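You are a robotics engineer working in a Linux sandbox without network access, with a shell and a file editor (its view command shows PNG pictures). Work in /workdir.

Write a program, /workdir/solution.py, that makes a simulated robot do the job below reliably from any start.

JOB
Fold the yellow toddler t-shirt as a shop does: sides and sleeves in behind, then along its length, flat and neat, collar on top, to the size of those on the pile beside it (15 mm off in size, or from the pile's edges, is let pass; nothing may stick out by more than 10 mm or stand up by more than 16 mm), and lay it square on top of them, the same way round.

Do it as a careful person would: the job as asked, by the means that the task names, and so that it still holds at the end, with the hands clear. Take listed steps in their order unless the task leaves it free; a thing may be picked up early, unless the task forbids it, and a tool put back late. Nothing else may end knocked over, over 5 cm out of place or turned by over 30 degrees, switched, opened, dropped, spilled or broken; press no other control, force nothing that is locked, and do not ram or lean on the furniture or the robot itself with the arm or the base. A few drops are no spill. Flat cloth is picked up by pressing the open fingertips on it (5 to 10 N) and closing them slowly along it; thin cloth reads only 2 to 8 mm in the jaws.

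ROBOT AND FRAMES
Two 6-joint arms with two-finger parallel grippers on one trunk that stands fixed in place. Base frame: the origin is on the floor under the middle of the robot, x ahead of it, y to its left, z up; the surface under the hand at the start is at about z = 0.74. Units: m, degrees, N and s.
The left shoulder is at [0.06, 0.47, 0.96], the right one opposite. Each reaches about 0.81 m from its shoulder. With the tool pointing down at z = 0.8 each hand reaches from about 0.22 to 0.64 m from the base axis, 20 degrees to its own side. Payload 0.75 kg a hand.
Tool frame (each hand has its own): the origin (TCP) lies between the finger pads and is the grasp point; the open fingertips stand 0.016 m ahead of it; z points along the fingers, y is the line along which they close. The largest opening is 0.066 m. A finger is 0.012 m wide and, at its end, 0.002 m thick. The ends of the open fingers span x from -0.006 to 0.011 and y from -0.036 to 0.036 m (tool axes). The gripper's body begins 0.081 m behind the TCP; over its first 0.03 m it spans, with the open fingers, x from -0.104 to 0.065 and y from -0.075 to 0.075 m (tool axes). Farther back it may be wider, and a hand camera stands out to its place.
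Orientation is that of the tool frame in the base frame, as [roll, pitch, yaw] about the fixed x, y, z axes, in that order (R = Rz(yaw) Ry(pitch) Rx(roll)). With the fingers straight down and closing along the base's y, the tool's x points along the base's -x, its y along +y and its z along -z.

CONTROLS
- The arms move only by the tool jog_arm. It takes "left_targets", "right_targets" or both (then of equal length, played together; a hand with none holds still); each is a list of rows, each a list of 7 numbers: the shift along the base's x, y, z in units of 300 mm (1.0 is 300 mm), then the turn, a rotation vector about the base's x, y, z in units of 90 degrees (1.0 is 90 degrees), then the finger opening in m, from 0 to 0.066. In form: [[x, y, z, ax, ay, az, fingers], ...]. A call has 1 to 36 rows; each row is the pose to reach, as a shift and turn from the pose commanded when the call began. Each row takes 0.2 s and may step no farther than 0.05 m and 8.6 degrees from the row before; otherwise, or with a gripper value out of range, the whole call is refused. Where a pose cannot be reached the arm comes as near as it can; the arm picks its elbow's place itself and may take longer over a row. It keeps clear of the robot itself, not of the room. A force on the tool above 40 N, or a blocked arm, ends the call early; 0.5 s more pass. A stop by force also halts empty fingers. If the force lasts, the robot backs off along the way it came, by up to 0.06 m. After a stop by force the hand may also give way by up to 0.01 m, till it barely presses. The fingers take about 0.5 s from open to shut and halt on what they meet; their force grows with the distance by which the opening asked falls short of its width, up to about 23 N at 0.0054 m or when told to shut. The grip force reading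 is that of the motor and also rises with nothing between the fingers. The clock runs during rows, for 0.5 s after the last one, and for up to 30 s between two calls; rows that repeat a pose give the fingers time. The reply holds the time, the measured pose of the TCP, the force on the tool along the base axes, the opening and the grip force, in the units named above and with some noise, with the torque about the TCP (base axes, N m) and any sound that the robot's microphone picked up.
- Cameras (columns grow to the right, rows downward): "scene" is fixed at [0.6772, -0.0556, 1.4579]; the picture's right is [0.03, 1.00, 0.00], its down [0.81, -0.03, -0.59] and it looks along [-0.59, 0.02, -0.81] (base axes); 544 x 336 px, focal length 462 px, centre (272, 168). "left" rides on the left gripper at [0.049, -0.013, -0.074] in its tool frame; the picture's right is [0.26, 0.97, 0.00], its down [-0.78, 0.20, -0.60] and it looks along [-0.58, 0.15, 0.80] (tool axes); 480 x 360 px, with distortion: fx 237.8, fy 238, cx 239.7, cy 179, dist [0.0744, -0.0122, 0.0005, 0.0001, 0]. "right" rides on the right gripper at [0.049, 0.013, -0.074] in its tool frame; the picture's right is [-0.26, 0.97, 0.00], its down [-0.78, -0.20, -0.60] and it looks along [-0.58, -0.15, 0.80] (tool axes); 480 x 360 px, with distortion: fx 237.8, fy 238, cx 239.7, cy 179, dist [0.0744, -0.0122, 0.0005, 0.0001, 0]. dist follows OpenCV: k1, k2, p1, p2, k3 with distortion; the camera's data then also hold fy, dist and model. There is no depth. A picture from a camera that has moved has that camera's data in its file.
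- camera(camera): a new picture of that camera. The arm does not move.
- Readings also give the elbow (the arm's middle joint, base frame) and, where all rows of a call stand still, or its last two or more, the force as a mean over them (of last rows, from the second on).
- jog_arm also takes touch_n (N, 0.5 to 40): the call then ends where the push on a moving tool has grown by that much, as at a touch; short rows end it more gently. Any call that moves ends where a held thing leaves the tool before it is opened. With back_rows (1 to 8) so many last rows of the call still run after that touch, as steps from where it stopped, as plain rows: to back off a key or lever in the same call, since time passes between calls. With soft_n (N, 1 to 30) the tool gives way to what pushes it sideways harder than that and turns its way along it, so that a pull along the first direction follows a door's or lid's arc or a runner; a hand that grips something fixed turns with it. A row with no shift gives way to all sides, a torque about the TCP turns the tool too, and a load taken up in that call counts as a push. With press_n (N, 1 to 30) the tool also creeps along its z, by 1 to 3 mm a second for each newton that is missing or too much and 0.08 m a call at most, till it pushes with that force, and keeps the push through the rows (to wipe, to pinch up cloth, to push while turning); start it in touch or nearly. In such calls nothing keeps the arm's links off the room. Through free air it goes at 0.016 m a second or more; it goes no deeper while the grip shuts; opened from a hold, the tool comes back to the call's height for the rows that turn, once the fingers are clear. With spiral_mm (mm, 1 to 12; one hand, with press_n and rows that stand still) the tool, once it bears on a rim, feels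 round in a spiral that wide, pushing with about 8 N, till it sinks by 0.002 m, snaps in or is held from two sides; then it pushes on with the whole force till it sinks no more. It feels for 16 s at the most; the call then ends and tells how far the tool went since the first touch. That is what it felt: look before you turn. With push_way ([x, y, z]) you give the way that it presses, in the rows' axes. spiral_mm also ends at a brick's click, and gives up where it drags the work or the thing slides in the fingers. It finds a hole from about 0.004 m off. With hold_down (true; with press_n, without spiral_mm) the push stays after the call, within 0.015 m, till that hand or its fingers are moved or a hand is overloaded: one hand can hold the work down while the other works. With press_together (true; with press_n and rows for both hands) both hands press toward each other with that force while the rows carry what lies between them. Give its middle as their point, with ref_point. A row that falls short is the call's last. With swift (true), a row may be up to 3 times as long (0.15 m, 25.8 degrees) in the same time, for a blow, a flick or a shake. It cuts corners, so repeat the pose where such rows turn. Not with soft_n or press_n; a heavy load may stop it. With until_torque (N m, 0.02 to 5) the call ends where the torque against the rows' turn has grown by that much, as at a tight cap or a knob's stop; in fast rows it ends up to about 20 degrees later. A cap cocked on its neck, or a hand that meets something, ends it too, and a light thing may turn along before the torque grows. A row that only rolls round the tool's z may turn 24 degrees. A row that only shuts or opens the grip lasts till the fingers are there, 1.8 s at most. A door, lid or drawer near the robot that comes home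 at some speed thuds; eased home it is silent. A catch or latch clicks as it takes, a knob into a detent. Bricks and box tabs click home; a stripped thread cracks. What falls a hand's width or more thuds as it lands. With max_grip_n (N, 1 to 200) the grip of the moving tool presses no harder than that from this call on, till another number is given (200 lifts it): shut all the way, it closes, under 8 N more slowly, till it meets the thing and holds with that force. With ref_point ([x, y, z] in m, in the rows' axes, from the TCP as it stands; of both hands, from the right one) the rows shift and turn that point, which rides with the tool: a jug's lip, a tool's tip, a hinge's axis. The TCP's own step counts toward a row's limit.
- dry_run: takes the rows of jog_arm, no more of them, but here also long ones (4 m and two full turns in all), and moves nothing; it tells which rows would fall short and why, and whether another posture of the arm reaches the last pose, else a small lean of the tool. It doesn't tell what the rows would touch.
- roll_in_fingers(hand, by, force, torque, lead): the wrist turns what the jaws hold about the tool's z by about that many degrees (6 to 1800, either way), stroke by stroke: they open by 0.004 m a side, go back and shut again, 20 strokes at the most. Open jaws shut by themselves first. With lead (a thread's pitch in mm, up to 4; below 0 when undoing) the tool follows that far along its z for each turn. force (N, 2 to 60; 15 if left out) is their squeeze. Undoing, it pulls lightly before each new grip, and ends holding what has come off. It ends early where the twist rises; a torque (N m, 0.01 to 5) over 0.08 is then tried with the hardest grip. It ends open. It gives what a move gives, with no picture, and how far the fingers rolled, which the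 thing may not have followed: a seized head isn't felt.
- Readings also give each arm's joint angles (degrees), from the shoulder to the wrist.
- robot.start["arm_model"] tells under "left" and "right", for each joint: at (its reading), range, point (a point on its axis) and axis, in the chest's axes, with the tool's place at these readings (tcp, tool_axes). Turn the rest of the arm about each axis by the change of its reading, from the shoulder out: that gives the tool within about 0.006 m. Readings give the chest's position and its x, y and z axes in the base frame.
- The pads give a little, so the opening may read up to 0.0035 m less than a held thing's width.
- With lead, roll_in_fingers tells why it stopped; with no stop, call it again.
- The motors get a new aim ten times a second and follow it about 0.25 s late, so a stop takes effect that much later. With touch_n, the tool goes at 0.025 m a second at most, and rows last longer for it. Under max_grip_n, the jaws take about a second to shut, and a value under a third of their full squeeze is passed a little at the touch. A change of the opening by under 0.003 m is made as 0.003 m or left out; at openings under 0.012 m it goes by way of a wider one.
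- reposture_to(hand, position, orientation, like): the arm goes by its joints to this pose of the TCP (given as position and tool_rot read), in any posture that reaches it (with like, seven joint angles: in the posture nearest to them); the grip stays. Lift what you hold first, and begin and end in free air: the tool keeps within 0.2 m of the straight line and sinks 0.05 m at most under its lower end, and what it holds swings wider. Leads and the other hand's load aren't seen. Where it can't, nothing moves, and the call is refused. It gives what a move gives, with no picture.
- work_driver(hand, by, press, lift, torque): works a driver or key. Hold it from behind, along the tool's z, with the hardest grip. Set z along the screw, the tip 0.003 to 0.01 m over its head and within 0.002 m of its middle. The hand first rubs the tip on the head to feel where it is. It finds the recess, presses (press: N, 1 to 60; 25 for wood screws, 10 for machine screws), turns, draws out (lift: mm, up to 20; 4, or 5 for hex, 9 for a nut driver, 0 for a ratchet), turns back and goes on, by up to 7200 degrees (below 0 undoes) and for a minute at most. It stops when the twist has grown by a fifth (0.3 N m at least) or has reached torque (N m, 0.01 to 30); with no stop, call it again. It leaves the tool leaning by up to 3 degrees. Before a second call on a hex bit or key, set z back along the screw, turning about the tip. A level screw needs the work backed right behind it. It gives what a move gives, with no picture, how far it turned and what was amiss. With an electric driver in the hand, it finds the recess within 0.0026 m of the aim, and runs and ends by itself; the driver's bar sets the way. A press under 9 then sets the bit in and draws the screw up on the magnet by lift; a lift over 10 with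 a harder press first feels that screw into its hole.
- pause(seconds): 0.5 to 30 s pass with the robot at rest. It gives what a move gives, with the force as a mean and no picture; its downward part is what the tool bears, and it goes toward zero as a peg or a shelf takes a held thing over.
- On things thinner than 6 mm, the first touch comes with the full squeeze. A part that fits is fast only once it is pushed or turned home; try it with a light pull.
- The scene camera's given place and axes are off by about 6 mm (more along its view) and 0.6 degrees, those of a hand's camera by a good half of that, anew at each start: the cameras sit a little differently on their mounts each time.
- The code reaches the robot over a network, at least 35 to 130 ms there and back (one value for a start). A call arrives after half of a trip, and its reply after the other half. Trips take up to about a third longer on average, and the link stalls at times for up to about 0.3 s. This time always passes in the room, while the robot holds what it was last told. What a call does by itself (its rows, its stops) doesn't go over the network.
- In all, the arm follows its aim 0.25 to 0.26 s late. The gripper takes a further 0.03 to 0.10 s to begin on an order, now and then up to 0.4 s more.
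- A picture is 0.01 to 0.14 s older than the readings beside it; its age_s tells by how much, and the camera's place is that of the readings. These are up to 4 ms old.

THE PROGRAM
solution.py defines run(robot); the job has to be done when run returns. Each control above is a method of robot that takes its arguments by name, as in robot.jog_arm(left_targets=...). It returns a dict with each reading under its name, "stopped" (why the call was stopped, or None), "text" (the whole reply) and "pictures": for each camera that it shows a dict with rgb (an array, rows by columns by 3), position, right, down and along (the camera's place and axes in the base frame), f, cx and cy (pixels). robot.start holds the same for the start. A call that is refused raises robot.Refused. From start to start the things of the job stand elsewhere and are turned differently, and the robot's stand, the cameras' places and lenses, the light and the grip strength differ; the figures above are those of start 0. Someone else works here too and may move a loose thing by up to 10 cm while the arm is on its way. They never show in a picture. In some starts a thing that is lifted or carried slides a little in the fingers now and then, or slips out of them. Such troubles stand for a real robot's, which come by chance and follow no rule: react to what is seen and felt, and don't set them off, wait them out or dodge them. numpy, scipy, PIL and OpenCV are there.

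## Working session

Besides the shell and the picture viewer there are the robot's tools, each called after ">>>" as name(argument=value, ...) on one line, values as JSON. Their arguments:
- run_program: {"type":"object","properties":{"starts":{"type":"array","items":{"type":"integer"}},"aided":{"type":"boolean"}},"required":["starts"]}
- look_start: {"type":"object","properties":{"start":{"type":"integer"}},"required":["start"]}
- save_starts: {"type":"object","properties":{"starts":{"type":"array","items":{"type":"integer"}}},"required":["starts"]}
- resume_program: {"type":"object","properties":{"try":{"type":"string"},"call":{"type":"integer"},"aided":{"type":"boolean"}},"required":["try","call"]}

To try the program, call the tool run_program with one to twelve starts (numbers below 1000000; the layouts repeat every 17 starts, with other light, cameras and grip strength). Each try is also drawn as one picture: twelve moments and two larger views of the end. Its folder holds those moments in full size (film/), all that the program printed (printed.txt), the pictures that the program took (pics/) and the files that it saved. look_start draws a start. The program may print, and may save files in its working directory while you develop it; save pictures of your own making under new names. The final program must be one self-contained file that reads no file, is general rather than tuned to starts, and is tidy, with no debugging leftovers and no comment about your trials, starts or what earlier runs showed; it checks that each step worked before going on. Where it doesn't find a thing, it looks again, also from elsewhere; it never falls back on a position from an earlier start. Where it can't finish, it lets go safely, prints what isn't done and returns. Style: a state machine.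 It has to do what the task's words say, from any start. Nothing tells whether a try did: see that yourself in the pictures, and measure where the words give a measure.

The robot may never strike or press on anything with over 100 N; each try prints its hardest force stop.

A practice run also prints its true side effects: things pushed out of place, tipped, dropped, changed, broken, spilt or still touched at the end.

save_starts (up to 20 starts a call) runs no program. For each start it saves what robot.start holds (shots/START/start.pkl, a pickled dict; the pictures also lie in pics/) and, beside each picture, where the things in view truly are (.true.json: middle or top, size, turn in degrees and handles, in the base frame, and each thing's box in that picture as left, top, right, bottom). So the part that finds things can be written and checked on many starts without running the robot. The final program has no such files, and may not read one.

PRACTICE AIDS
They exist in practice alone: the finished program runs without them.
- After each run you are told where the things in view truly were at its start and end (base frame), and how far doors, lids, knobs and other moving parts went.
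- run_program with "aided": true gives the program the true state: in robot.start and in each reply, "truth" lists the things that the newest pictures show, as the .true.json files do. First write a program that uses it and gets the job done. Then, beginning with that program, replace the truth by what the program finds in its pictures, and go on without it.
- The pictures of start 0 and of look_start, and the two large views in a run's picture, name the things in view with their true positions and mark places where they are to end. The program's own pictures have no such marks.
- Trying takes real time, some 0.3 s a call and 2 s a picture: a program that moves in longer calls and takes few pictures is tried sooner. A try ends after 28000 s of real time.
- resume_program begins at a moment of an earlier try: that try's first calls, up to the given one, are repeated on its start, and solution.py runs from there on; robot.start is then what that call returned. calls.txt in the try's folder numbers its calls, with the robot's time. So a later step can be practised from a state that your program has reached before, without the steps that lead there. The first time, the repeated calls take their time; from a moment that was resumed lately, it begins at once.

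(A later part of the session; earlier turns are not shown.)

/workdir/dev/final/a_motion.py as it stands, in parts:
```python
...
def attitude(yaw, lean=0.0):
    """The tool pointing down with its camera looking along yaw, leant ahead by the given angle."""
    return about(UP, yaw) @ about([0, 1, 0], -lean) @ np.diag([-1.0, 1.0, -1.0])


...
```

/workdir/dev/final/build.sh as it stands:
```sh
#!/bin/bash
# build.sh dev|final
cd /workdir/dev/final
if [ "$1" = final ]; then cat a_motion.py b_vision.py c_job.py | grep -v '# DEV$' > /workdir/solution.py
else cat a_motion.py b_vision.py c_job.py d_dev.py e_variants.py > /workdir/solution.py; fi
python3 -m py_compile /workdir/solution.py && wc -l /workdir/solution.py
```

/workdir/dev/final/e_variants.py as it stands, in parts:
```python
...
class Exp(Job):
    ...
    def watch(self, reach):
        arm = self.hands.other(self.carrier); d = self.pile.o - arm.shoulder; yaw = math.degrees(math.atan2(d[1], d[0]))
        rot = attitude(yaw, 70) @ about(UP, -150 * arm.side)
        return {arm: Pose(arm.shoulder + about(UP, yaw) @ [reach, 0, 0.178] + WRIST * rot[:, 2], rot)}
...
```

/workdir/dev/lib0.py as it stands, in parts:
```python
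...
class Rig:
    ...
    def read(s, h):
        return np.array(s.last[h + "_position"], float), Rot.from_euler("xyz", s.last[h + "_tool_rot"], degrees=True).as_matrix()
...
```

```bash
cd /workdir/dev/final; cat b_vision.py
```

```text
# ---------------------------------------------------------------- pictures

def camera_pose(picture):
    axes = np.array([picture["right"], picture["down"], picture["along"]]).T
    return np.array(picture["position"], float), Rotation.from_matrix(axes).as_matrix()


def patches(mask, least):
    """The mask without its specks."""
    labels, count = ndi.label(ndi.binary_opening(mask))
    keep = np.bincount(labels.ravel(), minlength=count + 1) >= least
    keep[0] = False
    return keep[labels]


def blur(image, sigma):
    return cv2.GaussianBlur(image.astype(np.float32), (0, 0), sigma)


def level_grid(xs, ys, z):
    return np.stack(np.broadcast_arrays(xs[:, None], ys[None], z), -1)


class View:
    """One picture, its colour masks and the pose of its camera."""

    def __init__(self, picture, arm=None, nudge=np.zeros(6)):
        self.arm, self.nudge, self.given = arm, nudge, camera_pose(picture)
        self.K = np.array([[picture["f"], 0, picture["cx"]], [0, picture.get("fy", picture["f"]), picture["cy"]], [0, 0, 1.0]])
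        self.dist = np.array(picture.get("dist", np.zeros(5)), float)
        if arm:
            self.q, self.opening = arm.q.copy(), arm.opening
            tcp, tool, jacobian, _ = arm.forward(arm.q)
            self.chain = np.zeros((6, 12))    # how the camera moves with the arm's calibration
            self.chain[:3, :6] = jacobian[:3] + np.cross(jacobian[3:].T, self.given[0] - tcp).T
            self.chain[3:, :6] = jacobian[3:]
            self.chain[:3, 6:9] = self.chain[3:, 9:] = tool
        self.place()

        rgb = blur(picture["rgb"], 0.7)
        top, low = rgb.max(2), rgb.min(2)
        pale = (low > 0.62 * top) & (top > 0.6 * np.percentile(top, 97))
        white = np.median(rgb[pale], 0) if pale.sum() > 500 else np.full(3, np.percentile(top, 97) * 0.9)
        self.rgb = rgb = rgb / white
        r, g, b = rgb.transpose(2, 0, 1)
        self.yellow = patches((g - b > 0.22 * r) & (1.65 * g - b > 0.78 * r) & (g < r) & (r > 0.45), 200)
        self.blue = patches((b > 1.3 * r) & (b > 1.05 * g) & (b > 0.2), 200)
        self.dark = (rgb.max(2) < 0.55) & ~self.blue & ~self.yellow
        self.table = (rgb.min(2) > 0.5) & (rgb.min(2) > 0.75 * rgb.max(2))
        black = ndi.binary_opening(self.dark & (g < 0.36) & (g < 1.12 * r + 0.02), iterations=3)
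        self.hand = ndi.binary_dilation(patches(black, 3000), iterations=2)

    def place(self):
        """Update the camera's pose from the arm's calibration."""
        c, rot = self.given
        if self.arm:
            tcp0, rot0 = self.arm.forward(self.q)[:2]
            tcp1, rot1 = self.arm.forward(self.q + self.arm.offsets)[:2]
            c = tcp1 + rot1 @ (rot0.T @ (c - tcp0) + self.arm.mount[:3])
            rot = rot1 @ rotation(self.arm.mount[3:]) @ rot0.T @ rot
        self.c, self.rot = c + self.nudge[:3], rotation(self.nudge[3:]) @ rot

    def rays(self, pixels):
        if not len(pixels):
            return np.zeros((0, 3))
        flat = cv2.undistortPointsIter(pixels.reshape(-1, 1, 2).astype(float), self.K, self.dist, None, None, (3, 20, 1e-8))
        return np.c_[flat.reshape(-1, 2), np.ones(len(pixels))]

    def hit(self, rays, z):
        rays = rays @ self.rot.T
        return self.c + rays * ((z - self.c[2]) / np.minimum(rays[:, 2], -1e-3))[:, None]

    def project(self, points):
        """Pixels of points given in the camera's axes."""
        flat = points[..., :2] / np.maximum(points[..., 2:], 1e-3)
        r2 = np.minimum((flat * flat).sum(-1, keepdims=True), 4)
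        return flat * (1 + self.dist[0] * r2 + self.dist[1] * r2 * r2) * self.K[[0, 1], [0, 1]] + self.K[:2, 2]

    def sample(self, image, grid):
        """What an image of this view holds at a grid of points in the room."""
        pixels = self.project((grid - self.c) @ self.rot).astype(np.float32)
        return cv2.remap(image.astype(np.float32), pixels[..., 0], pixels[..., 1], cv2.INTER_LINEAR)

    def border(self, mask, tone, ground):
        """Rays through the border of a mask where the ground lies beyond it, and rays a pixel farther along it."""
        contours = cv2.findContours(mask.astype(np.uint8), cv2.RETR_EXTERNAL, cv2.CHAIN_APPROX_NONE)[0]
        if not contours:
            return np.zeros((2, 0, 3))
        at = np.concatenate([contour[::2, 0] for contour in contours])
        gy, gx = np.gradient(blur(mask, 2))
        out = -np.c_[gx[at[:, 1], at[:, 0]], gy[at[:, 1], at[:, 0]]]
        out /= np.linalg.norm(out, axis=1)[:, None] + 1e-9
        line = (at[:, None] + np.arange(-4, 5.1, 0.5)[None, :, None] * out[:, None]).astype(np.float32)
        profile = cv2.remap(tone, line[..., 0], line[..., 1], cv2.INTER_LINEAR)
        inner, outer = profile[:, :3].mean(1)[:, None], profile[:, -3:].mean(1)[:, None]
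        shift = 0.5 * np.clip((profile - outer) / np.maximum(inner - outer, 1e-3), 0, 1).sum(1) - 4.25
        good = cv2.remap(ground.astype(np.uint8), line[:, -4:, 0], line[:, -4:, 1], cv2.INTER_NEAREST).all(1)
        good &= (line.min(1) > 1).all(1) & (line.max(1) < np.array(mask.shape[::-1]) - 2).all(1)
        edge, along = (at + shift[:, None] * out)[good], out[good, ::-1] * [-1, 1]
        return np.array([self.rays(edge), self.rays(edge + along)])

    def yellow_border(self, on_pile=False):
        ground = ~(self.hand | self.yellow) if on_pile else self.table
        return self.border(self.yellow, self.rgb[..., 1] - self.rgb[..., 2], ground)

    def blue_border(self):
        r, g, b = self.rgb.transpose(2, 0, 1)
        return self.border(self.blue, b - (r + g) / 2, ~(self.hand | self.yellow | self.blue) & (r < 1.4 * b))

    def edges(self, border, z, radius):
        """Rows of x, y and the outward normal along a border that is rounded about the height z."""
        points, ahead = self.hit(border[0], z), self.hit(border[1], z)
        normal = (ahead - points)[:, 1::-1] * [-1, 1]
        normal /= np.linalg.norm(normal, axis=1)[:, None] + 1e-12
        slant = ((points - self.c)[:, :2] * normal).sum(1) / (self.c[2] - z)
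        rows = np.c_[points[:, :2] - normal * radius * (np.hypot(1, slant) - 1)[:, None], normal]
        return rows[np.linalg.norm(points - self.c, axis=1) < 3 * (self.c[2] - z)]

    def fingertips(self):
        """Pairs of a fingertip's corner and the ray on which it shows, both in the tool frame."""
        found, (c, rot) = [], self.arm.camera
        for side in (-1, 1):
            corner = np.array([0.0076, side * (self.opening / 2 + 0.0011), 0.0181])
            at, behind = self.project((np.array([corner, corner + [0, side * 0.002, -0.004]]) - c) @ rot)
            origin = at.astype(int) - [38, 48]
            patch = self.rgb[origin[1]:origin[1] + 76, origin[0]:origin[0] + 76].max(2)
            dark = patch < 0.55 * np.percentile(patch, 70)
            blobs, count = ndi.label(ndi.binary_opening(dark))
            if count == 1 and 0.02 < dark.mean() < 0.45:
                pixels = np.argwhere(dark & ndi.binary_dilation(blobs > 0, iterations=3))[:, ::-1]
                ahead = pixels @ unit(at - behind)
                end = origin + pixels[ahead > ahead.max() - 1.5].mean(0)
                found.append((corner, unit(rot @ self.rays(end[None])[0])))
        return found

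    def seams(self, grid):
        """How much darker than its surroundings the yellow cloth is at these points, and where it is seen."""
        cloth = cv2.erode(self.yellow.astype(np.float32), np.ones((3, 3)))
        red = self.rgb[..., 0] * cloth
        around = blur(red, 4) / (blur(cloth, 4) + 1e-6)
        return self.sample(np.clip(cloth - red / (around + 1e-6), -0.06, 0.06), grid), self.sample(cloth, grid)


def yellow_edges(views, cloth):
    return np.concatenate([view.edges(view.yellow_border(), TABLE + cloth.height, cloth.radius) for view in views])


def blue_edges(views, top):
    return np.concatenate([view.edges(view.blue_border(), top - 0.009, 0.008) for view in views])


def near(edges, point, radius):
    return edges[np.linalg.norm(edges[:, :2] - point[:2], axis=1) < radius]


def largest_patch(views, colour, z):
    """Middle and area of the largest patch of a colour, seen as lying at the height z."""
    grid = level_grid(np.arange(0.0, 1.0, 0.005), np.arange(-0.9, 0.9, 0.005), z)
    votes = sum(view.sample(np.where(getattr(view, colour), 1.0, np.where(view.dark, 0.0, -0.9)), grid)
                * (np.linalg.norm(grid - view.c, axis=-1) < 2.5 * (view.c[2] - z)) for view in views)
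    labels, count = ndi.label(votes > 0)
    if not count:
        return np.zeros(2), 0.0
    patch = labels == 1 + np.bincount(labels.ravel())[1:].argmax()
    return grid[patch].mean(0)[:2], patch.sum() * 0.005 ** 2


def relief(views, frame):
    """Heights over a frame, from where the views' textures agree. Returns u, v and the height as grids."""
    steps = np.arange(-0.12, 0.12, 0.004 / 3)
    grid = level_grid(steps, steps, 0.0)
    ground, textures = grid @ frame.axes.T + frame.o, []
    for view in views:
        tone = np.log(view.rgb.mean(2) + 0.04)
        detail = blur(tone, 0.6) - blur(tone, 3)
        textures.append((view, detail / np.sqrt(blur(detail ** 2, 3) + 1e-5), ~ndi.binary_dilation(view.hand, iterations=4)))
    heights, scores = np.arange(-0.009, 0.066, 0.0015), []
    for z in heights:
        free = np.array([view.sample(mask, ground + z * UP) > 0.99 for view, _, mask in textures])
        tones = np.array([view.sample(detail, ground + z * UP) for view, detail, _ in textures]) * free
        pairs = free.sum(0) * (free.sum(0) - 1)
        scores.append(blur(tones.sum(0) ** 2 - (tones ** 2).sum(0), 4) / (blur(pairs, 4) + 1))
    scores = ndi.gaussian_filter1d(np.array(scores), 1, axis=0)
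    return grid[..., 0], grid[..., 1], np.where(scores.max(0) > 0.15, heights[scores.argmax(0)], np.nan)


def find_collar(views, frame, z):
    """Where the neck's seams show near the frame's far end: how clearly, the collar's u and v, and its turn."""
    cell, half = 0.001, 75
    us, vs = np.arange(-0.06, 0.2, cell), np.arange(-0.14, 0.14, cell)
    seen = [view.seams(level_grid(us, vs, z) @ frame.axes.T + frame.o) for view in views]
    front, back = np.linspace(-0.055, 0.055, 50), np.linspace(-0.036, 0.036, 20)
    seams = [np.c_[-0.059 + 11.5 * front ** 2 + 500 * front ** 4, front], np.c_[-0.016 + 2.5 * back ** 2, back]]
    found = []
    for turn in range(-15, 16, 3):
        stamp = np.zeros((2 * half + 1,) * 2, np.float32)
        lines = [np.round((seam @ plane(math.radians(turn)).T / cell + half)[:, ::-1] * 8).astype(np.int32) for seam in seams]
        cv2.polylines(stamp, lines, False, 1, 1, shift=3)
        stamp = blur(stamp / stamp.sum(), 1.5)
        dark, cover = (sum(cv2.matchTemplate(pair[k], stamp, cv2.TM_CCORR) for pair in seen) for k in (0, 1))
        _, score, _, (j, i) = cv2.minMaxLoc(dark / np.maximum(cover, 1.0))
        found.append((score, us[i + half], vs[j + half], turn))
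    return max(found)


# ---------------------------------------------------------------- outlines

# Half outline of a flat toddler t-shirt: along it from the hem, and across from its middle.
PATTERN = np.array([[0, 0], [0, 150.3], [233, 150.4], [217, 188], [298.5, 239.4], [311, 225.7], [350, 155.4], [389.4, 61.8],
                    [400.5, 50.3], [389.3, 27.7], [385.7, 0]]) / 1000
LENGTH, NECK, HEM_CORNER, CUFF = PATTERN[8, 0], PATTERN[10, 0], PATTERN[1, 1], PATTERN[4, 1]
# Half outlines, in shares of length and width, of a folded shirt: on the pile, and face down as it is made.
FOLDED = np.array([[-0.5, 0], [-0.487, 0.29], [-0.455, 0.445], [-0.395, 0.48], [0.335, 0.5], [0.4, 0.43], [0.447, 0.315],
                   [0.5, 0.265], [0.47, 0.15], [0.46, 0]])
PACKED = np.array([[-0.5, 0], [-0.5, 0.44], [-0.46, 0.5], [0.41, 0.5], [0.43, 0.45], [0.45, 0.33], [0.5, 0.28],
                   [0.455, 0.15], [0.44, 0]])
FOLDED_SIZE = (0.195, 0.176)    # roughly; the pile is measured


def joined(left, right):
    return np.vstack([left, right[-2:0:-1] * [1, -1]])


def half_outline(hem=None, top=None):
    """One side of the shirt: flat, or folded in along a line at these distances from the middle."""
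    if hem is None:
        return PATTERN
    shoulder = np.interp(top, PATTERN[7:5:-1, 1], PATTERN[7:5:-1, 0])
    return np.vstack([[[0, 0], [0, hem], [shoulder, top]], PATTERN[7:]])


def strip_outline(left_hem, left_top, right_hem, right_top, short):
    """The shirt with both sides in, less a length at its lower end."""
    polygon = joined(half_outline(left_hem, left_top), half_outline(right_hem, right_top))
    polygon[polygon[:, 0] == 0, 0] = short
    return polygon


def pack_outline(length, width):
    return joined(PACKED, PACKED) * [length, width]


def pile_outline(length, width):
    return joined(FOLDED, FOLDED) * [length, width]


def off_outline(points, polygon):
    """Signed distance of points from a polygon (outside > 0) and the outward normals there."""
    sides = np.roll(polygon, -1, 0) - polygon
    gaps = points[:, None] - polygon
    gaps = gaps - np.clip((gaps * sides).sum(-1) / (sides * sides).sum(-1), 0, 1)[..., None] * sides
    lengths = np.linalg.norm(gaps, axis=-1)
    point, side = np.arange(len(points)), lengths.argmin(1)
    normal = (sides[:, ::-1] * [-1, 1] / np.linalg.norm(sides, axis=1)[:, None])[side]
    return lengths[point, side] * np.sign((gaps[point, side] * normal).sum(1)), normal


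def match(edges, polygon, pose):
    """How far each edge point lies outside the polygon at that pose, and whether it faces the same way."""
    turn = plane(pose[2])
    miss, normal = off_outline((edges[:, :2] - pose[:2]) @ turn, polygon)
    return miss, (normal * (edges[:, 2:] @ turn)).sum(1) > 0.7


def fit_outline(edges, shape, guess, slack, search=0.0):
    """Fit x, y, yaw (radians) and the sizes of shape(*sizes) to edge points, after a search of shifts
    up to the given one. Returns them with the edge points that agree."""
    guess, slack = np.array(guess, float), np.array(slack, float)
    fit = guess.copy()
    if len(edges) < 10:
        return fit, edges[:0]
    if search:
        few = edges[::1 + len(edges) // 80]
        steps = np.arange(-round(search / 0.008), round(search / 0.008) + 1) * 0.008
        shifts = np.stack(np.meshgrid(steps, steps, [0], [0]), -1).reshape(-1, 4)
        miss, same = match((few - shifts[:, None]).reshape(-1, 4), shape(*fit[3:]), fit)
        score = (same * np.exp(-(miss / 0.007) ** 2)).reshape(len(shifts), -1).mean(1)
        fit[:2] += shifts[np.argmax(score - 0.05 * (shifts ** 2).sum(1) / search ** 2), :2]
    for width in (0.015, 0.012, 0.008, 0.006, 0.004, 0.004, 0.003):
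        miss, same = match(edges, shape(*fit[3:]), fit)
        changes = [match(edges, shape(*other[3:]), other)[0] - miss for other in fit + 1e-5 * np.eye(len(fit))]
        slopes = np.clip(np.array(changes).T / 1e-5, -2, 2)
        weight = same * (1 + (miss / width) ** 2) ** -2 / (0.004 ** 2 + width ** 2)
        fit -= np.linalg.solve(slopes.T @ (slopes * weight[:, None]) + np.diag(slack ** -2),
                               slopes.T @ (miss * weight) + (fit - guess) / slack ** 2)
    miss, same = match(edges, shape(*fit[3:]), fit)
    return fit, edges[same & (abs(miss) < 0.004)]


def fit_pile(edges, middle):
    """Fit a folded shirt that may be turned any way."""
    edges = near(edges, middle, 0.18)
    yaw = np.angle(((edges[:, 2] + 1j * edges[:, 3]) ** 4).sum()) / 4
    fits = [fit_outline(edges, pile_outline, [*middle, yaw + k * math.pi / 2, *FOLDED_SIZE], [0.05, 0.05, 0.2, 0.01, 0.01])
            for k in (0, 1, -1, 2)]
    scores = [np.exp(-(match(good, pile_outline(*fit[3:]), fit)[0] / 0.002) ** 2).sum() for fit, good in fits]
    LOG(f"    turns {np.round(scores)}")  # DEV
    return fits[np.argmax(scores)]


def rough_pose(views, polygon, yaws):
    """The pose (x, y, yaw in radians) at which a shirt's outline best covers the yellow, and how well it does."""
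    cell, half, middle = 0.01, 32, np.array([LENGTH / 2, 0])
    xs, ys = np.arange(-0.1, 1.1, cell), np.arange(-0.8, 0.8, cell)
    votes = sum(view.sample(np.where(view.yellow, 1.0, np.where(view.dark, 0.0, -1.0)), level_grid(xs, ys, TABLE)) for view in views)
    votes, found = np.clip(votes, -1.5, 1.5).astype(np.float32), []
    for yaw in np.radians(yaws):
        stamp, shape = np.zeros((2 * half + 1,) * 2, np.float32), (polygon - middle) @ plane(yaw).T
        cv2.fillPoly(stamp, [np.round((shape[:, ::-1] / cell + half) * 8).astype(np.int32)], 1, shift=3)
        _, score, _, (j, i) = cv2.minMaxLoc(cv2.matchTemplate(votes, stamp / stamp.sum(), cv2.TM_CCORR))
        found.append((score, [*([xs[i + half], ys[j + half]] - plane(yaw) @ middle), yaw]))
    score, pose = max(found)
    return pose, score


ARM_SPREAD = np.r_[np.radians([1.0, 0.6, 0.6, 3.0, 1.5, 2.0]), [0.003] * 3, np.radians([0.3] * 3)]
HAND_SPREAD = np.r_[[0.001] * 3, np.radians([0.15] * 3)]
SCENE_SPREAD = np.r_[[0.008] * 3, np.radians([0.7] * 3)]


def calibrate(sightings, arms):
    """Fit the flat shirt's pose in each sighting (views and a rough pose) together with the errors of the arms'
    joints and of the cameras. Returns the last pose and the share of its border points that agree."""
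    polygon, poses = joined(PATTERN, PATTERN), np.array([pose for _, pose in sightings], float)
    views = [(k, view, view.yellow_border()[0, ::2]) for k, (group, _) in enumerate(sightings) for view in group]
    tips = [(view.arm, *tip) for _, view, _ in views if view.arm and view.opening > 0.02 for tip in view.fingertips()]
    first_arm, first_view = poses.size, poses.size + 12 * len(arms)
    spread = np.concatenate([np.ones(first_arm)] + [ARM_SPREAD] * len(arms)
                            + [HAND_SPREAD if view.arm else SCENE_SPREAD for _, view, _ in views])
    for width in (0.03, 0.03, 0.02, 0.015, 0.01, 0.007, 0.005, 0.003, 0.002, 0.002, 0.002, 0.002):
        now = np.concatenate([np.zeros(first_arm)] + [np.r_[arm.offsets, arm.mount] for arm in arms]
                             + [view.nudge for _, view, _ in views])
        normal_matrix, pull, last_misses = np.diag(spread ** -2), -now / spread ** 2, []
        for n, (k, view, rays) in enumerate(views):
            view.place()
            points, turn = view.hit(rays, TABLE + 0.003), plane(poses[k, 2])
            lever, sight = points[:, :2] - poses[k, :2], points - view.c
            miss, out = off_outline(lever @ turn, polygon)
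            out = out @ turn.T
            shift = np.c_[out, -(out * sight[:, :2]).sum(1) / sight[:, 2]]
            twist = np.c_[shift, np.cross(sight, shift)]
            slopes = np.zeros((len(points), len(spread)))
            slopes[:, 3 * k:3 * k + 3] = np.c_[-out, out[:, 0] * lever[:, 1] - out[:, 1] * lever[:, 0]]
            slopes[:, first_view + 6 * n:][:, :6] = twist
            if view.arm:
                slopes[:, first_arm + 12 * arms.index(view.arm):][:, :12] = twist @ view.chain
            noise = 0.0015 + np.linalg.norm(sight, axis=1) * np.linalg.norm(shift, axis=1) / view.K[0, 0]
            weight = (noise ** 2 + width ** 2) ** -1 * (1 + (miss / (1.5 * width)) ** 2) ** -2
            normal_matrix += slopes.T @ (slopes * weight[:, None])
            pull -= slopes.T @ (miss * weight)
            if k == len(poses) - 1:
                last_misses += abs(miss[abs(miss) < 0.1]).tolist()
        for arm, corner, ray in tips:
            ray, sight = rotation(arm.mount[3:]) @ ray, corner - arm.camera[0] - arm.mount[:3]
            across = np.eye(3) - np.outer(ray, ray)
            miss, slopes = across @ sight, np.c_[across, np.cross(np.eye(3), sight).T]
            weight = 0.001 ** -2 * (1 + miss @ miss / (0.7 * width) ** 2) ** -2
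            k = first_arm + 12 * arms.index(arm) + 6
            normal_matrix[k:k + 6, k:k + 6] += weight * slopes.T @ slopes
            pull[k:k + 6] += weight * slopes.T @ miss
        step = np.linalg.solve(normal_matrix, pull)
        poses += step[:first_arm].reshape(-1, 3)
        for arm, change in zip(arms, step[first_arm:first_view].reshape(-1, 12)):
            arm.offsets, arm.mount = arm.offsets + change[:6], arm.mount + change[6:]
        for (_, view, _), change in zip(views, step[first_view:].reshape(-1, 6)):
            view.nudge = view.nudge + change
    return poses[-1], sum(miss < 0.004 for miss in last_misses) / max(len(last_misses), 1)
```

```bash
cd /workdir/dev/final; cat d_dev.py e_variants.py; cat ../v.py ../show.py ../top.py
```

```text
# ================================================================ development only
import os, re, sys, pickle
DEV = dict(n=0, rec=[], seen={})
def LOG(x):
    with open("log.txt", "a") as f: f.write(x + "\n")
def mm(x): return np.round(1000 * np.asarray(x, float)).astype(int).tolist()
def dev_tag():
    f, names = sys._getframe(2), []
    while f:
        if isinstance(f.f_locals.get("self"), (Job, Rig)) and f.f_code.co_name not in ("run", "play", "go", "see", "look", "look_down", "look_over", "take_hold", "take_side") and "<" not in f.f_code.co_name: names.append(f.f_code.co_name)
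        f = f.f_back
    return ".".join(names[::-1])
def dev_jog(rig, paths, L):
    DEV["n"] += 1; tag = dev_tag()
    LOG(f"[{DEV['n']} {tag}] t={L['clock']} " + " | ".join(l[:200] for l in L["text"].split("\n") if "row" in l or "sound" in l or "heard" in l))
    for a in paths:
        e = a.error(); h = a.name
        LOG(f"    {h[0]} tip={np.round(a.where()[0],4).tolist()} err={np.round(-1000*e[:3],1).tolist()} rerr={np.round(-np.degrees(e[3:]),1).tolist()} F={L[h+'_ft_force']} o={a.opening} g={L[h+'_finger_force']} q={np.degrees(a.q).round().astype(int).tolist()}")
def dev_dry(r): DEV["n"] += 1; LOG("    DRY " + r["text"][:200])
def dev_pic(arm, name, r):
    DEV["n"] += 1; t = r.get("truth") or []; t = t["things"] if isinstance(t, dict) else t
    for x in t: DEV["seen"][x["name"].split()[1] if "folded" in x["name"] else x["name"].split()[0]] = x
    DEV["rec"].append(dict(pic=r["pictures"][name], n=DEV["n"], cam=name, tag=dev_tag(), q=arm.q if arm else None, opening=arm.opening if arm else None, truth=dict(DEV["seen"])))
def dev_loc(T, F):
    loc = lambda q: mm((np.array(q) - F.o) @ F.axes)
    return f"top {mm(T['top_z'] - F.o[2])} c {loc(T['centre'])} box {[loc(q) for q in T['corners']]} neck {loc(T['neck'])} own {[loc(q) for q in T['own_corners']]}"
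def dev_fit(job, text):
    T = DEV["seen"].get("yellow"); F = job.shirt
    LOG(f"    FIT {text} at {F.o[:2].round(3)} {F.yaw:.1f} " + (dev_loc(T, F) if T else ""))
def dev_true_pile():
    B = DEV["seen"].get("blue"); return B and Frame(B["centre"], B["yaw"] + 90, 1, 0.78)
def dev_pile(job, tag, fit, good):
    T = dev_true_pile()
    LOG(f"    PILE {tag} size {mm(fit[3:])} {len(good)} " + (f"err {mm(T.local(job.pile.o))} {job.pile.yaw - T.yaw:.1f} true {T.o[:2]} {T.yaw}" if T else ""))
def dev_pack(job, guess, fit, good, edges):
    T = DEV["seen"].get("yellow")
    LOG(f"    PACK {mm(guess.local(job.pack.o))} {job.pack.yaw - guess.yaw:.1f} size {mm(fit[3:])} {len(good)}/{len(edges)} " + (dev_loc(T, job.pack) if T else ""))
def dev_slid(job, u, v, turn):
    T, P = DEV["seen"].get("yellow"), dev_true_pile()
    LOG(f"    SLID {mm([u, v])} {turn:.1f} " + (dev_loc(T, Frame(P.at(0, 0.19), P.yaw)) if T and P else ""))
def dev_result(job, text):
    T, P = DEV["seen"].get("yellow"), dev_true_pile()
    LOG(f"    RESULT {text}" + (f"\n    TRUE {dev_loc(T, P)} pile {P.o[:2]} {P.yaw} mine {mm(P.local(job.pile.o))}" if T and P else ""))
def run(robot):
    m = re.search(r"start(\d+)", os.getcwd()); n = int(m.group(1)) if m else 0
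    variant = VARIANTS[(n // 17) % len(VARIANTS)]; globals().update(variant); LOG(str(variant))
    job = Exp(robot)
    try: job.run()
    finally:
        LOG(f"UNDONE {job.undone}")
        pickle.dump(dict(rec=DEV["rec"], arms={a.name: dict(a.__dict__, goal=None) for a in job.arms}, nudge=job.hands.scene.nudge, pile=job.pile and job.pile.pose), open("rec.pkl", "wb"))
RESERVE, TESTS = 0.0, []
class Exp(Job):
    def truth(self, tag):
        T, P = DEV["seen"].get("yellow"), dev_true_pile()
        if not (T and P): return None
        loc = lambda q: (np.array(q) - P.o) @ P.axes
        box = np.array(sorted([loc(q) for q in T["corners"]], key=lambda p: (p[0] > 0, p[1])))
        LOG(f"    T {tag} top {mm(T['top_z'] - .78)} c {mm(loc(T['centre']))} neck {mm(loc(T['neck']))} hem {mm([loc(q)[:2] for q in T['own_corners'][:2]])} box {mm(box)} pile {P.o[:2]} {P.yaw}")
        return loc(T["centre"]), loc(T["neck"]), box
    def watch(self, reach):
        arm = self.hands.other(self.carrier); d = self.pile.o - arm.shoulder; yaw = math.degrees(math.atan2(d[1], d[0]))
        rot = attitude(yaw, 70) @ about(UP, -150 * arm.side)
        return {arm: Pose(arm.shoulder + about(UP, yaw) @ [reach, 0, 0.178] + WRIST * rot[:, 2], rot)}
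    def seek_pile(self):
        state = super().seek_pile(); self.hands.go(self.watch(0.33)); return state
    def turn_over(self):
        hands, arm = self.hands, self.carrier; other = hands.other(arm); hands.see(other)
        end = -self.pack.local(self.nip[0].at)[1] - LANDING[1] + RESERVE
        for lean in LANDING_LEAN * np.array([1, 0.7, 0.4, 0]):
            way = [(0.10, 0.10, 0), (0.035 + RESERVE, 0.125, 0), (-0.02 + RESERVE, 0.11, lean / 3), (end + 0.022, 0.07, 0.7 * lean), (end + 0.008, 0.03, lean)]
            if hands.can_reach(arm, [self.carry(*place)[arm] for place in way + [(end - 0.05 - RESERVE, 0.03, lean)]]):
                break
        hands.go(*[self.carry(*place) for place in way[:2]], step=0.018, turn=7, learn=0.6)
        hands.see(other); self.truth("hanging")
        hands.go(*[self.carry(*place) for place in way[2:]], step=0.018, turn=7, hold=1, learn=0.6)
        hands.go(self.watch(0.547)); hands.see(arm); v, du = end + 0.008, 0.0
        def at(v, z):
            pose = self.carry(v, z, lean)[arm]; return {arm: pose._replace(tip=pose.tip + du * self.pile.U)}
        for k in range(3):
            hands.see(other); t = self.truth(f"held v {mm(v)} du {mm(du)} lean {lean} o {arm.opening}")
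            if t is None or not RESERVE or k == 2: break
            dv = np.clip(0.004 - t[0][1], -0.03, 0); step = np.clip(-(t[1][1] - t[0][1] - 0.002) * 1.1, -0.02, 0.02)
            if dv > -0.003 and abs(step) < 0.004: break
            v += dv; du = np.clip(du + step, -0.025, 0.025)
            hands.go(at(v, 0.03), step=0.008, rows=2, hold=1); hands.steer(arm)
        hands.go(at(v - (0.002 if RESERVE else 0.008), 0.02), rows=2, hold=1)
        hands.let_go([arm], -0.05 * self.pile.V + 0.008 * UP, 0.02, lead=0.08)
        hands.see(other); self.truth("released"); hands.go(self.watch(0.33))
        return self.inspect
    def inspect(self):
        state = super().inspect(); self.truth("inspected")
        return state if self.tries["pat"] < 2 else self.tests
    def tests(self):
        hands, arm, pile = self.hands, self.carrier, self.pile
        for test in TESTS:
            if test[0] == "drag":
                _, u, v, axis, force, du, dv, turn = test
                def at(share, z, push=0): return {arm: Pose(pile.at(u + share * du, v + share * dv, z), attitude(pile.yaw - 90 * (axis != "V") + share * turn), 0.0 if axis == "S" else OPEN, push)}
                hands.hover(at(0, 0.055))
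                hands.go(at(0, 0.025), at(0, 0.007, force), step=0.02, hold=2)
                give = arm.forward(arm.q)[2][2] ** 2 @ arm.GIVE; f0 = arm.force[2]
                fix = np.clip(0.7 * (arm.force[2] - force) * give, -0.006, 0.004); arm.bias[2] += fix
                a = arm.where()[0]
                hands.go(at(0, 0.007, force), at(1, 0.007, force), step=0.006, turn=3, hold=1); hands.steer(arm)
                b, f1 = arm.where()[0], arm.force[2]; arm.bias[2] -= fix
                hands.go(at(1, 0.015), at(1, 0.06), step=0.025); hands.see(arm)
                t = self.truth(f"{test} F {f0} {f1} z {mm(b[2] - .78)} moved {mm(pile.local(b) - pile.local(a))}")
            else:
                _, sign, depth, z = test; t = self.truth("before push")
                if t is None: continue
                edge = np.mean(t[2][[1, 3] if sign > 0 else [0, 2], 1])
                def at(d, z): return {arm: Pose(pile.at(-0.01, edge + sign * d, z), attitude(pile.yaw - 90))}
                hands.hover(at(0.022, 0.05)); hands.go(at(0.022, z), at(0.022, z), at(-depth, z), step=0.012, hold=1); hands.steer(arm)
                hands.go(at(0.01, z), at(0.01, 0.07), step=0.03); hands.see(arm); self.truth(f"{test}")
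        state = Job.inspect(self); self.truth("end")
        return None
def series(f, k):
    a, b = ("U", "V") if k % 2 else ("V", "U")
    return [("drag", 0.025, 0, a, f[0], 0, -0.015, 0), ("drag", -0.015, 0, b, f[1], 0.015, 0, 0), ("drag", -0.015, 0, a, f[2], 0, 0.015, 0),
            ("drag", -0.015, 0, "S" if k % 3 == 0 else b, f[0], -0.015, 0, 0), ("drag", -0.015, 0, "V", f[1], 0, 0, -10),
            ("push", 1, 0.015, 0.004), ("push", -1, 0.015, 0.004)]
FORCES = [(3, 7, 12), (7, 12, 3), (12, 3, 7)]
VARIANTS = [dict(RESERVE=0.02 * (k % 2), PACK_GRIP=(-0.002, 0.006, -0.002)[k // 4], PACK_GATHER=(0.030, 0.035)[k // 2 % 2], PAT_DEPTH=(0.005, 0.008)[k // 6],
                 SHEAR=0.009, TESTS=series(FORCES[k % 3], k // 2)) for k in range(12)]
"""shared loader for the new rec format"""
import sys, glob, cv2, pickle, numpy as np, os, re
sys.path.insert(0,'/workdir/dev'); from mont import mont
M={}
exec(''.join(open('/workdir/dev/final/'+f).read() for f in ('a_motion.py','b_vision.py','c_job.py')),M); M['LOG']=lambda x:None
def dirs(b,st):
    return sorted(glob.glob(f'/workdir/runs/{b}_start*'),key=lambda d:int(d.split('start')[1])) if st=='all' else [f'/workdir/runs/{b}_start{s}' for s in st.split(',')]
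def load(d):
    R=pickle.load(open(d+'/rec.pkl','rb')); A={}
    for h,v in R['arms'].items(): a=object.__new__(M['Arm']); a.__dict__.update(v); A[h]=a
    R['A']=A; return R
def view(R,x):
    a=R['A'].get(x['cam'])
    if a: a.q=x['q']; a.opening=x['opening']; return M['View'](x['pic'],a)
    return M['View'](x['pic'],None,R['nudge'])
def sel(R,tag,cam=None): return [x for x in R['rec'] if x['tag']==tag and (cam is None or x['cam'][0]==cam)]
def pile(R,k=0):
    B=[x['truth']['blue'] for x in R['rec'] if 'blue' in x['truth']]
    if B: B=B[-1]; return M['Frame'](B['centre'],B['yaw']+90,1,0.78)
    p=R['pile']; return M['Frame'](p[:2],np.degrees(p[2]),1,0.78)
def ortho(V,F,u0,u1,v0,v1,z,ppm):
    us=np.arange(u1,u0,-1/ppm); vs=np.arange(v1,v0,-1/ppm)
    G=M['level_grid'](us,vs,z).astype(float)@F.axes.T+F.o
    out=np.zeros(G.shape,np.float32); best=np.zeros(G.shape[:2])
    for v in V:
        ok=v.sample(cv2.erode((~v.hand).astype(np.uint8),np.ones((5,5))),G)>0.99
        d=G-v.c; w=ok*(d@v.rot[:,2]>0)*(-d[...,2])/np.linalg.norm(d,axis=-1)**2.5
        im=v.sample(v.rgb,G); m=w>best; out[m]=im[m]; best[m]=w[m]
    return np.ascontiguousarray(np.clip(out*215,0,255).astype(np.uint8)[...,::-1])
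def label(im,t,c=(0,0,255)): cv2.putText(im,t,(4,16),0,0.5,c,1); return im
"""show.py BATCH STARTS cols height tag:cam[:k] ..."""
from v import *
b,st,cols,h=sys.argv[1:5]; ims=[]
for d in dirs(b,st):
    R=load(d)
    if len(sys.argv)==5: print(d,[(x['tag'],x['cam'][0]) for x in R['rec']]); continue
    for spec in sys.argv[5:]:
        t,c,*k=spec.split(':')
        try: i=sel(R,t,c)[int(k[0]) if k else 0]['pic']['rgb'][...,::-1]
        except IndexError: i=np.zeros((360,480,3),np.uint8)
        ims.append(label(cv2.resize(i[::-1,::-1] if c!='s' else i,(480,360)).copy(),d.split('start')[1]+' '+spec))
if ims: mont(ims,int(cols),int(h))
"""top.py BATCH STARTS cols round... : top views of inspect rounds (0,1,.. or -1) in the true pile frame; h0 = heights"""
from v import *
b,st,cols=sys.argv[1:4]; ims=[]; ppm=int(os.environ.get('PPM',1050))
for d in dirs(b,st):
    R=load(d); xs=sel(R,'inspect'); F=pile(R)
    for k in sys.argv[4:]:
        hm=k[0]=='h'; k=int(k.lstrip('h')); groups=[xs[i:i+5] for i in range(0,len(xs),5)]
        if not groups or k>=len(groups): ims.append(np.zeros((int(.28*ppm),int(.28*ppm),3),np.uint8)); continue
        V=[view(R,x) for x in groups[k]]
        if hm:
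            u,v,H=M['relief'](V,F); im=cv2.applyColorMap((np.clip(np.nan_to_num(H)/0.05,0,1)*255).astype(np.uint8),cv2.COLORMAP_JET); im[np.isnan(H)]=0
            im=cv2.resize(np.pad(im[::-1,::-1],((15,15),(15,15),(0,0))),(int(.28*ppm),)*2)
        else: im=ortho(V,F,-.14,.14,-.14,.14,0.014,ppm)
        cv2.rectangle(im,(int(.05*ppm),int(.0405*ppm)),(int(.23*ppm),int(.2395*ppm)),(255,255,255) if hm else (255,0,0),1)
        ims.append(label(im,d.split('start')[1]+f' {k}'))
mont(ims,int(cols),ims[0].shape[0])
```

```bash
cd /workdir/dev/final; python3 - <<'E'
s=open('e_variants.py').read()
s=s.replace("def watch(self, reach):","def watch(self, reach, lean=70):").replace("attitude(yaw, 70) @ about","attitude(yaw, lean) @ about").replace("self.watch(0.33)","self.watch(0.38, 40)")
open('e_variants.py','w').write(s)
E
./build.sh dev; for s in 1632 1655; do timeout 500 python3 /workdir/dev/mock2.py $s > /tmp/m$s.txt 2>&1 & done; wait; tail -3 /tmp/m1632.txt /tmp/m1655.txt; grep -c "IK miss" /tmp/mock/start1632/log.txt /tmp/mock/start1655/log.txt; grep -n -A1 "seek_pile\]\|turn_over\]" /tmp/mock/start1632/log.txt | cut -c1-220 | tail -40
```

```text
1418 /workdir/solution.py
/tmp/mock/start1632/log.txt:0
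/tmp/mock/start1655/log.txt:2
173:[94 seek_pile] t=119.8 
174-    l tip=[0.2558, -0.0176, 0.9774] err=[0.8, -6.8, 4.8] rerr=[-0.2, -0.8, -0.5] F=[-0.3, 0.1, 0.5] o=0.066 g=0.1 q=[68, 9, 102, -1, 29, 150]
--
231:[125 turn_over] t=165.8 
232-    r tip=[0.4388, -0.4291, 0.9015] err=[-2.5, -2.8, -3.5] rerr=[-0.4, 0.3, 0.2] F=[-0.1, -0.3, 0.4] o=0.002 g=0.1 q=[6, 10, 105, 0, 65, 10]
233:[127 turn_over] t=168.6 
234-    r tip=[0.4377, -0.5128, 0.8039] err=[2.3, -1.3, -6.1] rerr=[-0.1, -0.2, 0.7] F=[-0.1, -0.3, 0.4] o=0.002 g=0.1 q=[-28, 33, 104, 43, 71, -50]
235:[128 turn_over] t=170.4 
236-    l tip=[0.3415, -0.2315, 1.067] err=[-0.5, -6.6, 2.7] rerr=[0.2, -1.3, -1.0] F=[-0.3, 0.1, 0.5] o=0.066 g=0.1 q=[68, 44, 44, 1, 21, 147]
237:[131 turn_over] t=171.6 
238-    r tip=[0.4352, -0.5206, 0.7969] err=[0.4, -1.1, -3.1] rerr=[-0.3, -0.1, 0.4] F=[-0.1, -0.3, 0.4] o=0.002 g=0.1 q=[-29, 34, 104, 42, 71, -51]
--
243:[135 turn_over] t=176.2 
244-    l tip=[0.2541, -0.0128, 0.982] err=[-0.9, -2.1, 9.4] rerr=[-0.4, -0.9, -0.4] F=[-0.3, 0.1, 0.5] o=0.066 g=0.1 q=[68, 7, 103, -1, 29, 150]tail: option used in invalid context -- 3
```

```bash
cd /workdir/dev/final; tail -n 3 /tmp/m1632.txt; tail -n 3 /tmp/m1655.txt; grep -n -B3 -A3 "IK miss" /tmp/mock/start1655/log.txt | cut -c1-220; grep -n "==\|UNDONE" /tmp/mock/start1632/log.txt | tr '\n' ' '; tail -n 20 /tmp/mock/start1632/log.txt | cut -c1-200
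```

```text
The shirt lies folded on the pile.
done, sim time 252.0 unused []
The shirt lies folded on the pile.
done, sim time 251.2 unused []
196-    PILE near size [191, 171] 430 
197-    SLID [1, 8] -0.1 
198-== take_pack
199:   IK miss right 0.0165 [ 47.  70.  38. -50.  64.  82.]
200-    DRY every row is in reach
201-[109 take_pack.aim.hover] t=140.6 
202-    r tip=[0.5944, -0.1053, 0.8001] err=[-2.5, -2.2, -5.2] rerr=[0.0, 0.7, -0.6] F=[-0.4, 0.3, 0.0] o=0.048 g=0.0 q=[45, 63, 40, -38, 66, 73]
--
228-    r tip=[0.5641, -0.217, 0.8443] err=[0.2, -7.0, -5.7] rerr=[-0.5, 0.2, -0.3] F=[-0.4, 0.3, 0.0] o=0.002 g=0.0 q=[38, 35, 86, -45, 45, 83]
229-    LIFTED 0.002 left 0.00 table 1.00 u -2 scoop 4
230-== turn_over
231:   IK miss right 0.0236 [  12.   12.  128. -146.    4.  175.]
232-    DRY every row is in reach
233-[125 turn_over] t=164.8 
234-    r tip=[0.5307, -0.3163, 0.9009] err=[-1.3, -3.2, -4.1] rerr=[-0.1, 0.2, -0.3] F=[-0.4, 0.3, 0.0] o=0.002 g=0.0 q=[29, 16, 106, -44, 39, 76]
2:== survey 16:== measure_pile 33:== stage 40:== locate 48:== stage 49:== fold_hem 68:== fold_sleeve 83:== check_side 89:== fold_hem 108:== fold_sleeve 123:== check_side 129:== fold_length 159:== check_pack 167:== seek_pile 175:== slide 186:== check_slide 198:== take_pack 229:== turn_over 245:== inspect 257:== pat 265:== inspect 277:== tests 340:UNDONE []     r tip=[0.4112, -0.4602, 0.7757] err=[-11.7, -0.1, -11.3] rerr=[0.2, 1.9, -0.6] F=[-0.1, -0.3, 0.4] o=0.066 g=0.1 q=[2, 21, 118, 0, 43, 16]
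[185 tests.steer] t=243.2 
    r tip=[0.4228, -0.4601, 0.7752] err=[-0.1, -0.0, -11.8] rerr=[0.2, 1.9, 0.0] F=[-0.1, -0.3, 0.4] o=0.066 g=0.1 q=[1, 22, 116, 0, 44, 15]
[186 tests] t=244.4 
    r tip=[0.4254, -0.4599, 0.8483] err=[2.6, 0.2, 8.3] rerr=[0.3, -1.1, -0.7] F=[-0.1, -0.3, 0.4] o=0.066 g=0.1 q=[2, 12, 114, 0, 53, 16]
[188 tests.inspect] t=247.2 
    r tip=[0.4569, -0.5524, 0.972] err=[0.3, 0.3, 2.0] rerr=[2.2, -0.6, -0.6] F=[-0.1, -0.3, 0.4] o=0.066 g=0.1 q=[-19, 12, 90, 14, 82, 73]
[190 tests.inspect] t=248.2 
    r tip=[0.4217, -0.4958, 0.9744] err=[-3.4, 4.5, 4.4] rerr=[2.2, -0.8, -0.1] F=[-0.1, -0.3, 0.4] o=0.066 g=0.1 q=[-12, 3, 102, 14, 78, 78]
[192 tests.inspect] t=249.2 
    r tip=[0.4876, -0.4707, 0.9702] err=[0.5, 3.9, 0.2] rerr=[2.2, -0.3, -0.1] F=[-0.1, -0.3, 0.4] o=0.066 g=0.1 q=[-7, 14, 86, 14, 80, 84]
[194 tests.inspect] t=250.2 
    r tip=[0.4261, -0.4264, 0.9744] err=[-3.8, 4.1, 4.4] rerr=[2.2, -0.8, -0.1] F=[-0.1, -0.3, 0.4] o=0.066 g=0.1 q=[-1, 2, 102, 15, 75, 89]
[196 tests.inspect] t=251.2 
    r tip=[0.4821, -0.4004, 0.9701] err=[0.3, 3.6, 0.1] rerr=[2.0, -0.3, -0.0] F=[-0.1, -0.3, 0.4] o=0.066 g=0.1 q=[2, 13, 89, 14, 77, 93]
    RESULT seen neck [86, 11] 6 0.039 sides [[90, 91], [91, 91]] fold [95, 86] level 15 bump 1 []
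[198 retire] t=252.0 
    l tip=[0.2556, -0.0164, 1.0161] err=[0.5, -5.6, 16.1] rerr=[-1.2, -1.2, -0.5] F=[-0.3, 0.1, 0.5] o=0.066 g=0.1 q=[68, 6, 98, -1, 34, 150]
    r tip=[0.4813, -0.4005, 1.0096] err=[-0.6, 3.5, 9.6] rerr=[2.0, -1.6, -0.0] F=[-0.1, -0.3, 0.4] o=0.066 g=0.1 q=[2, 10, 84, 14, 82, 95]
UNDONE []
```

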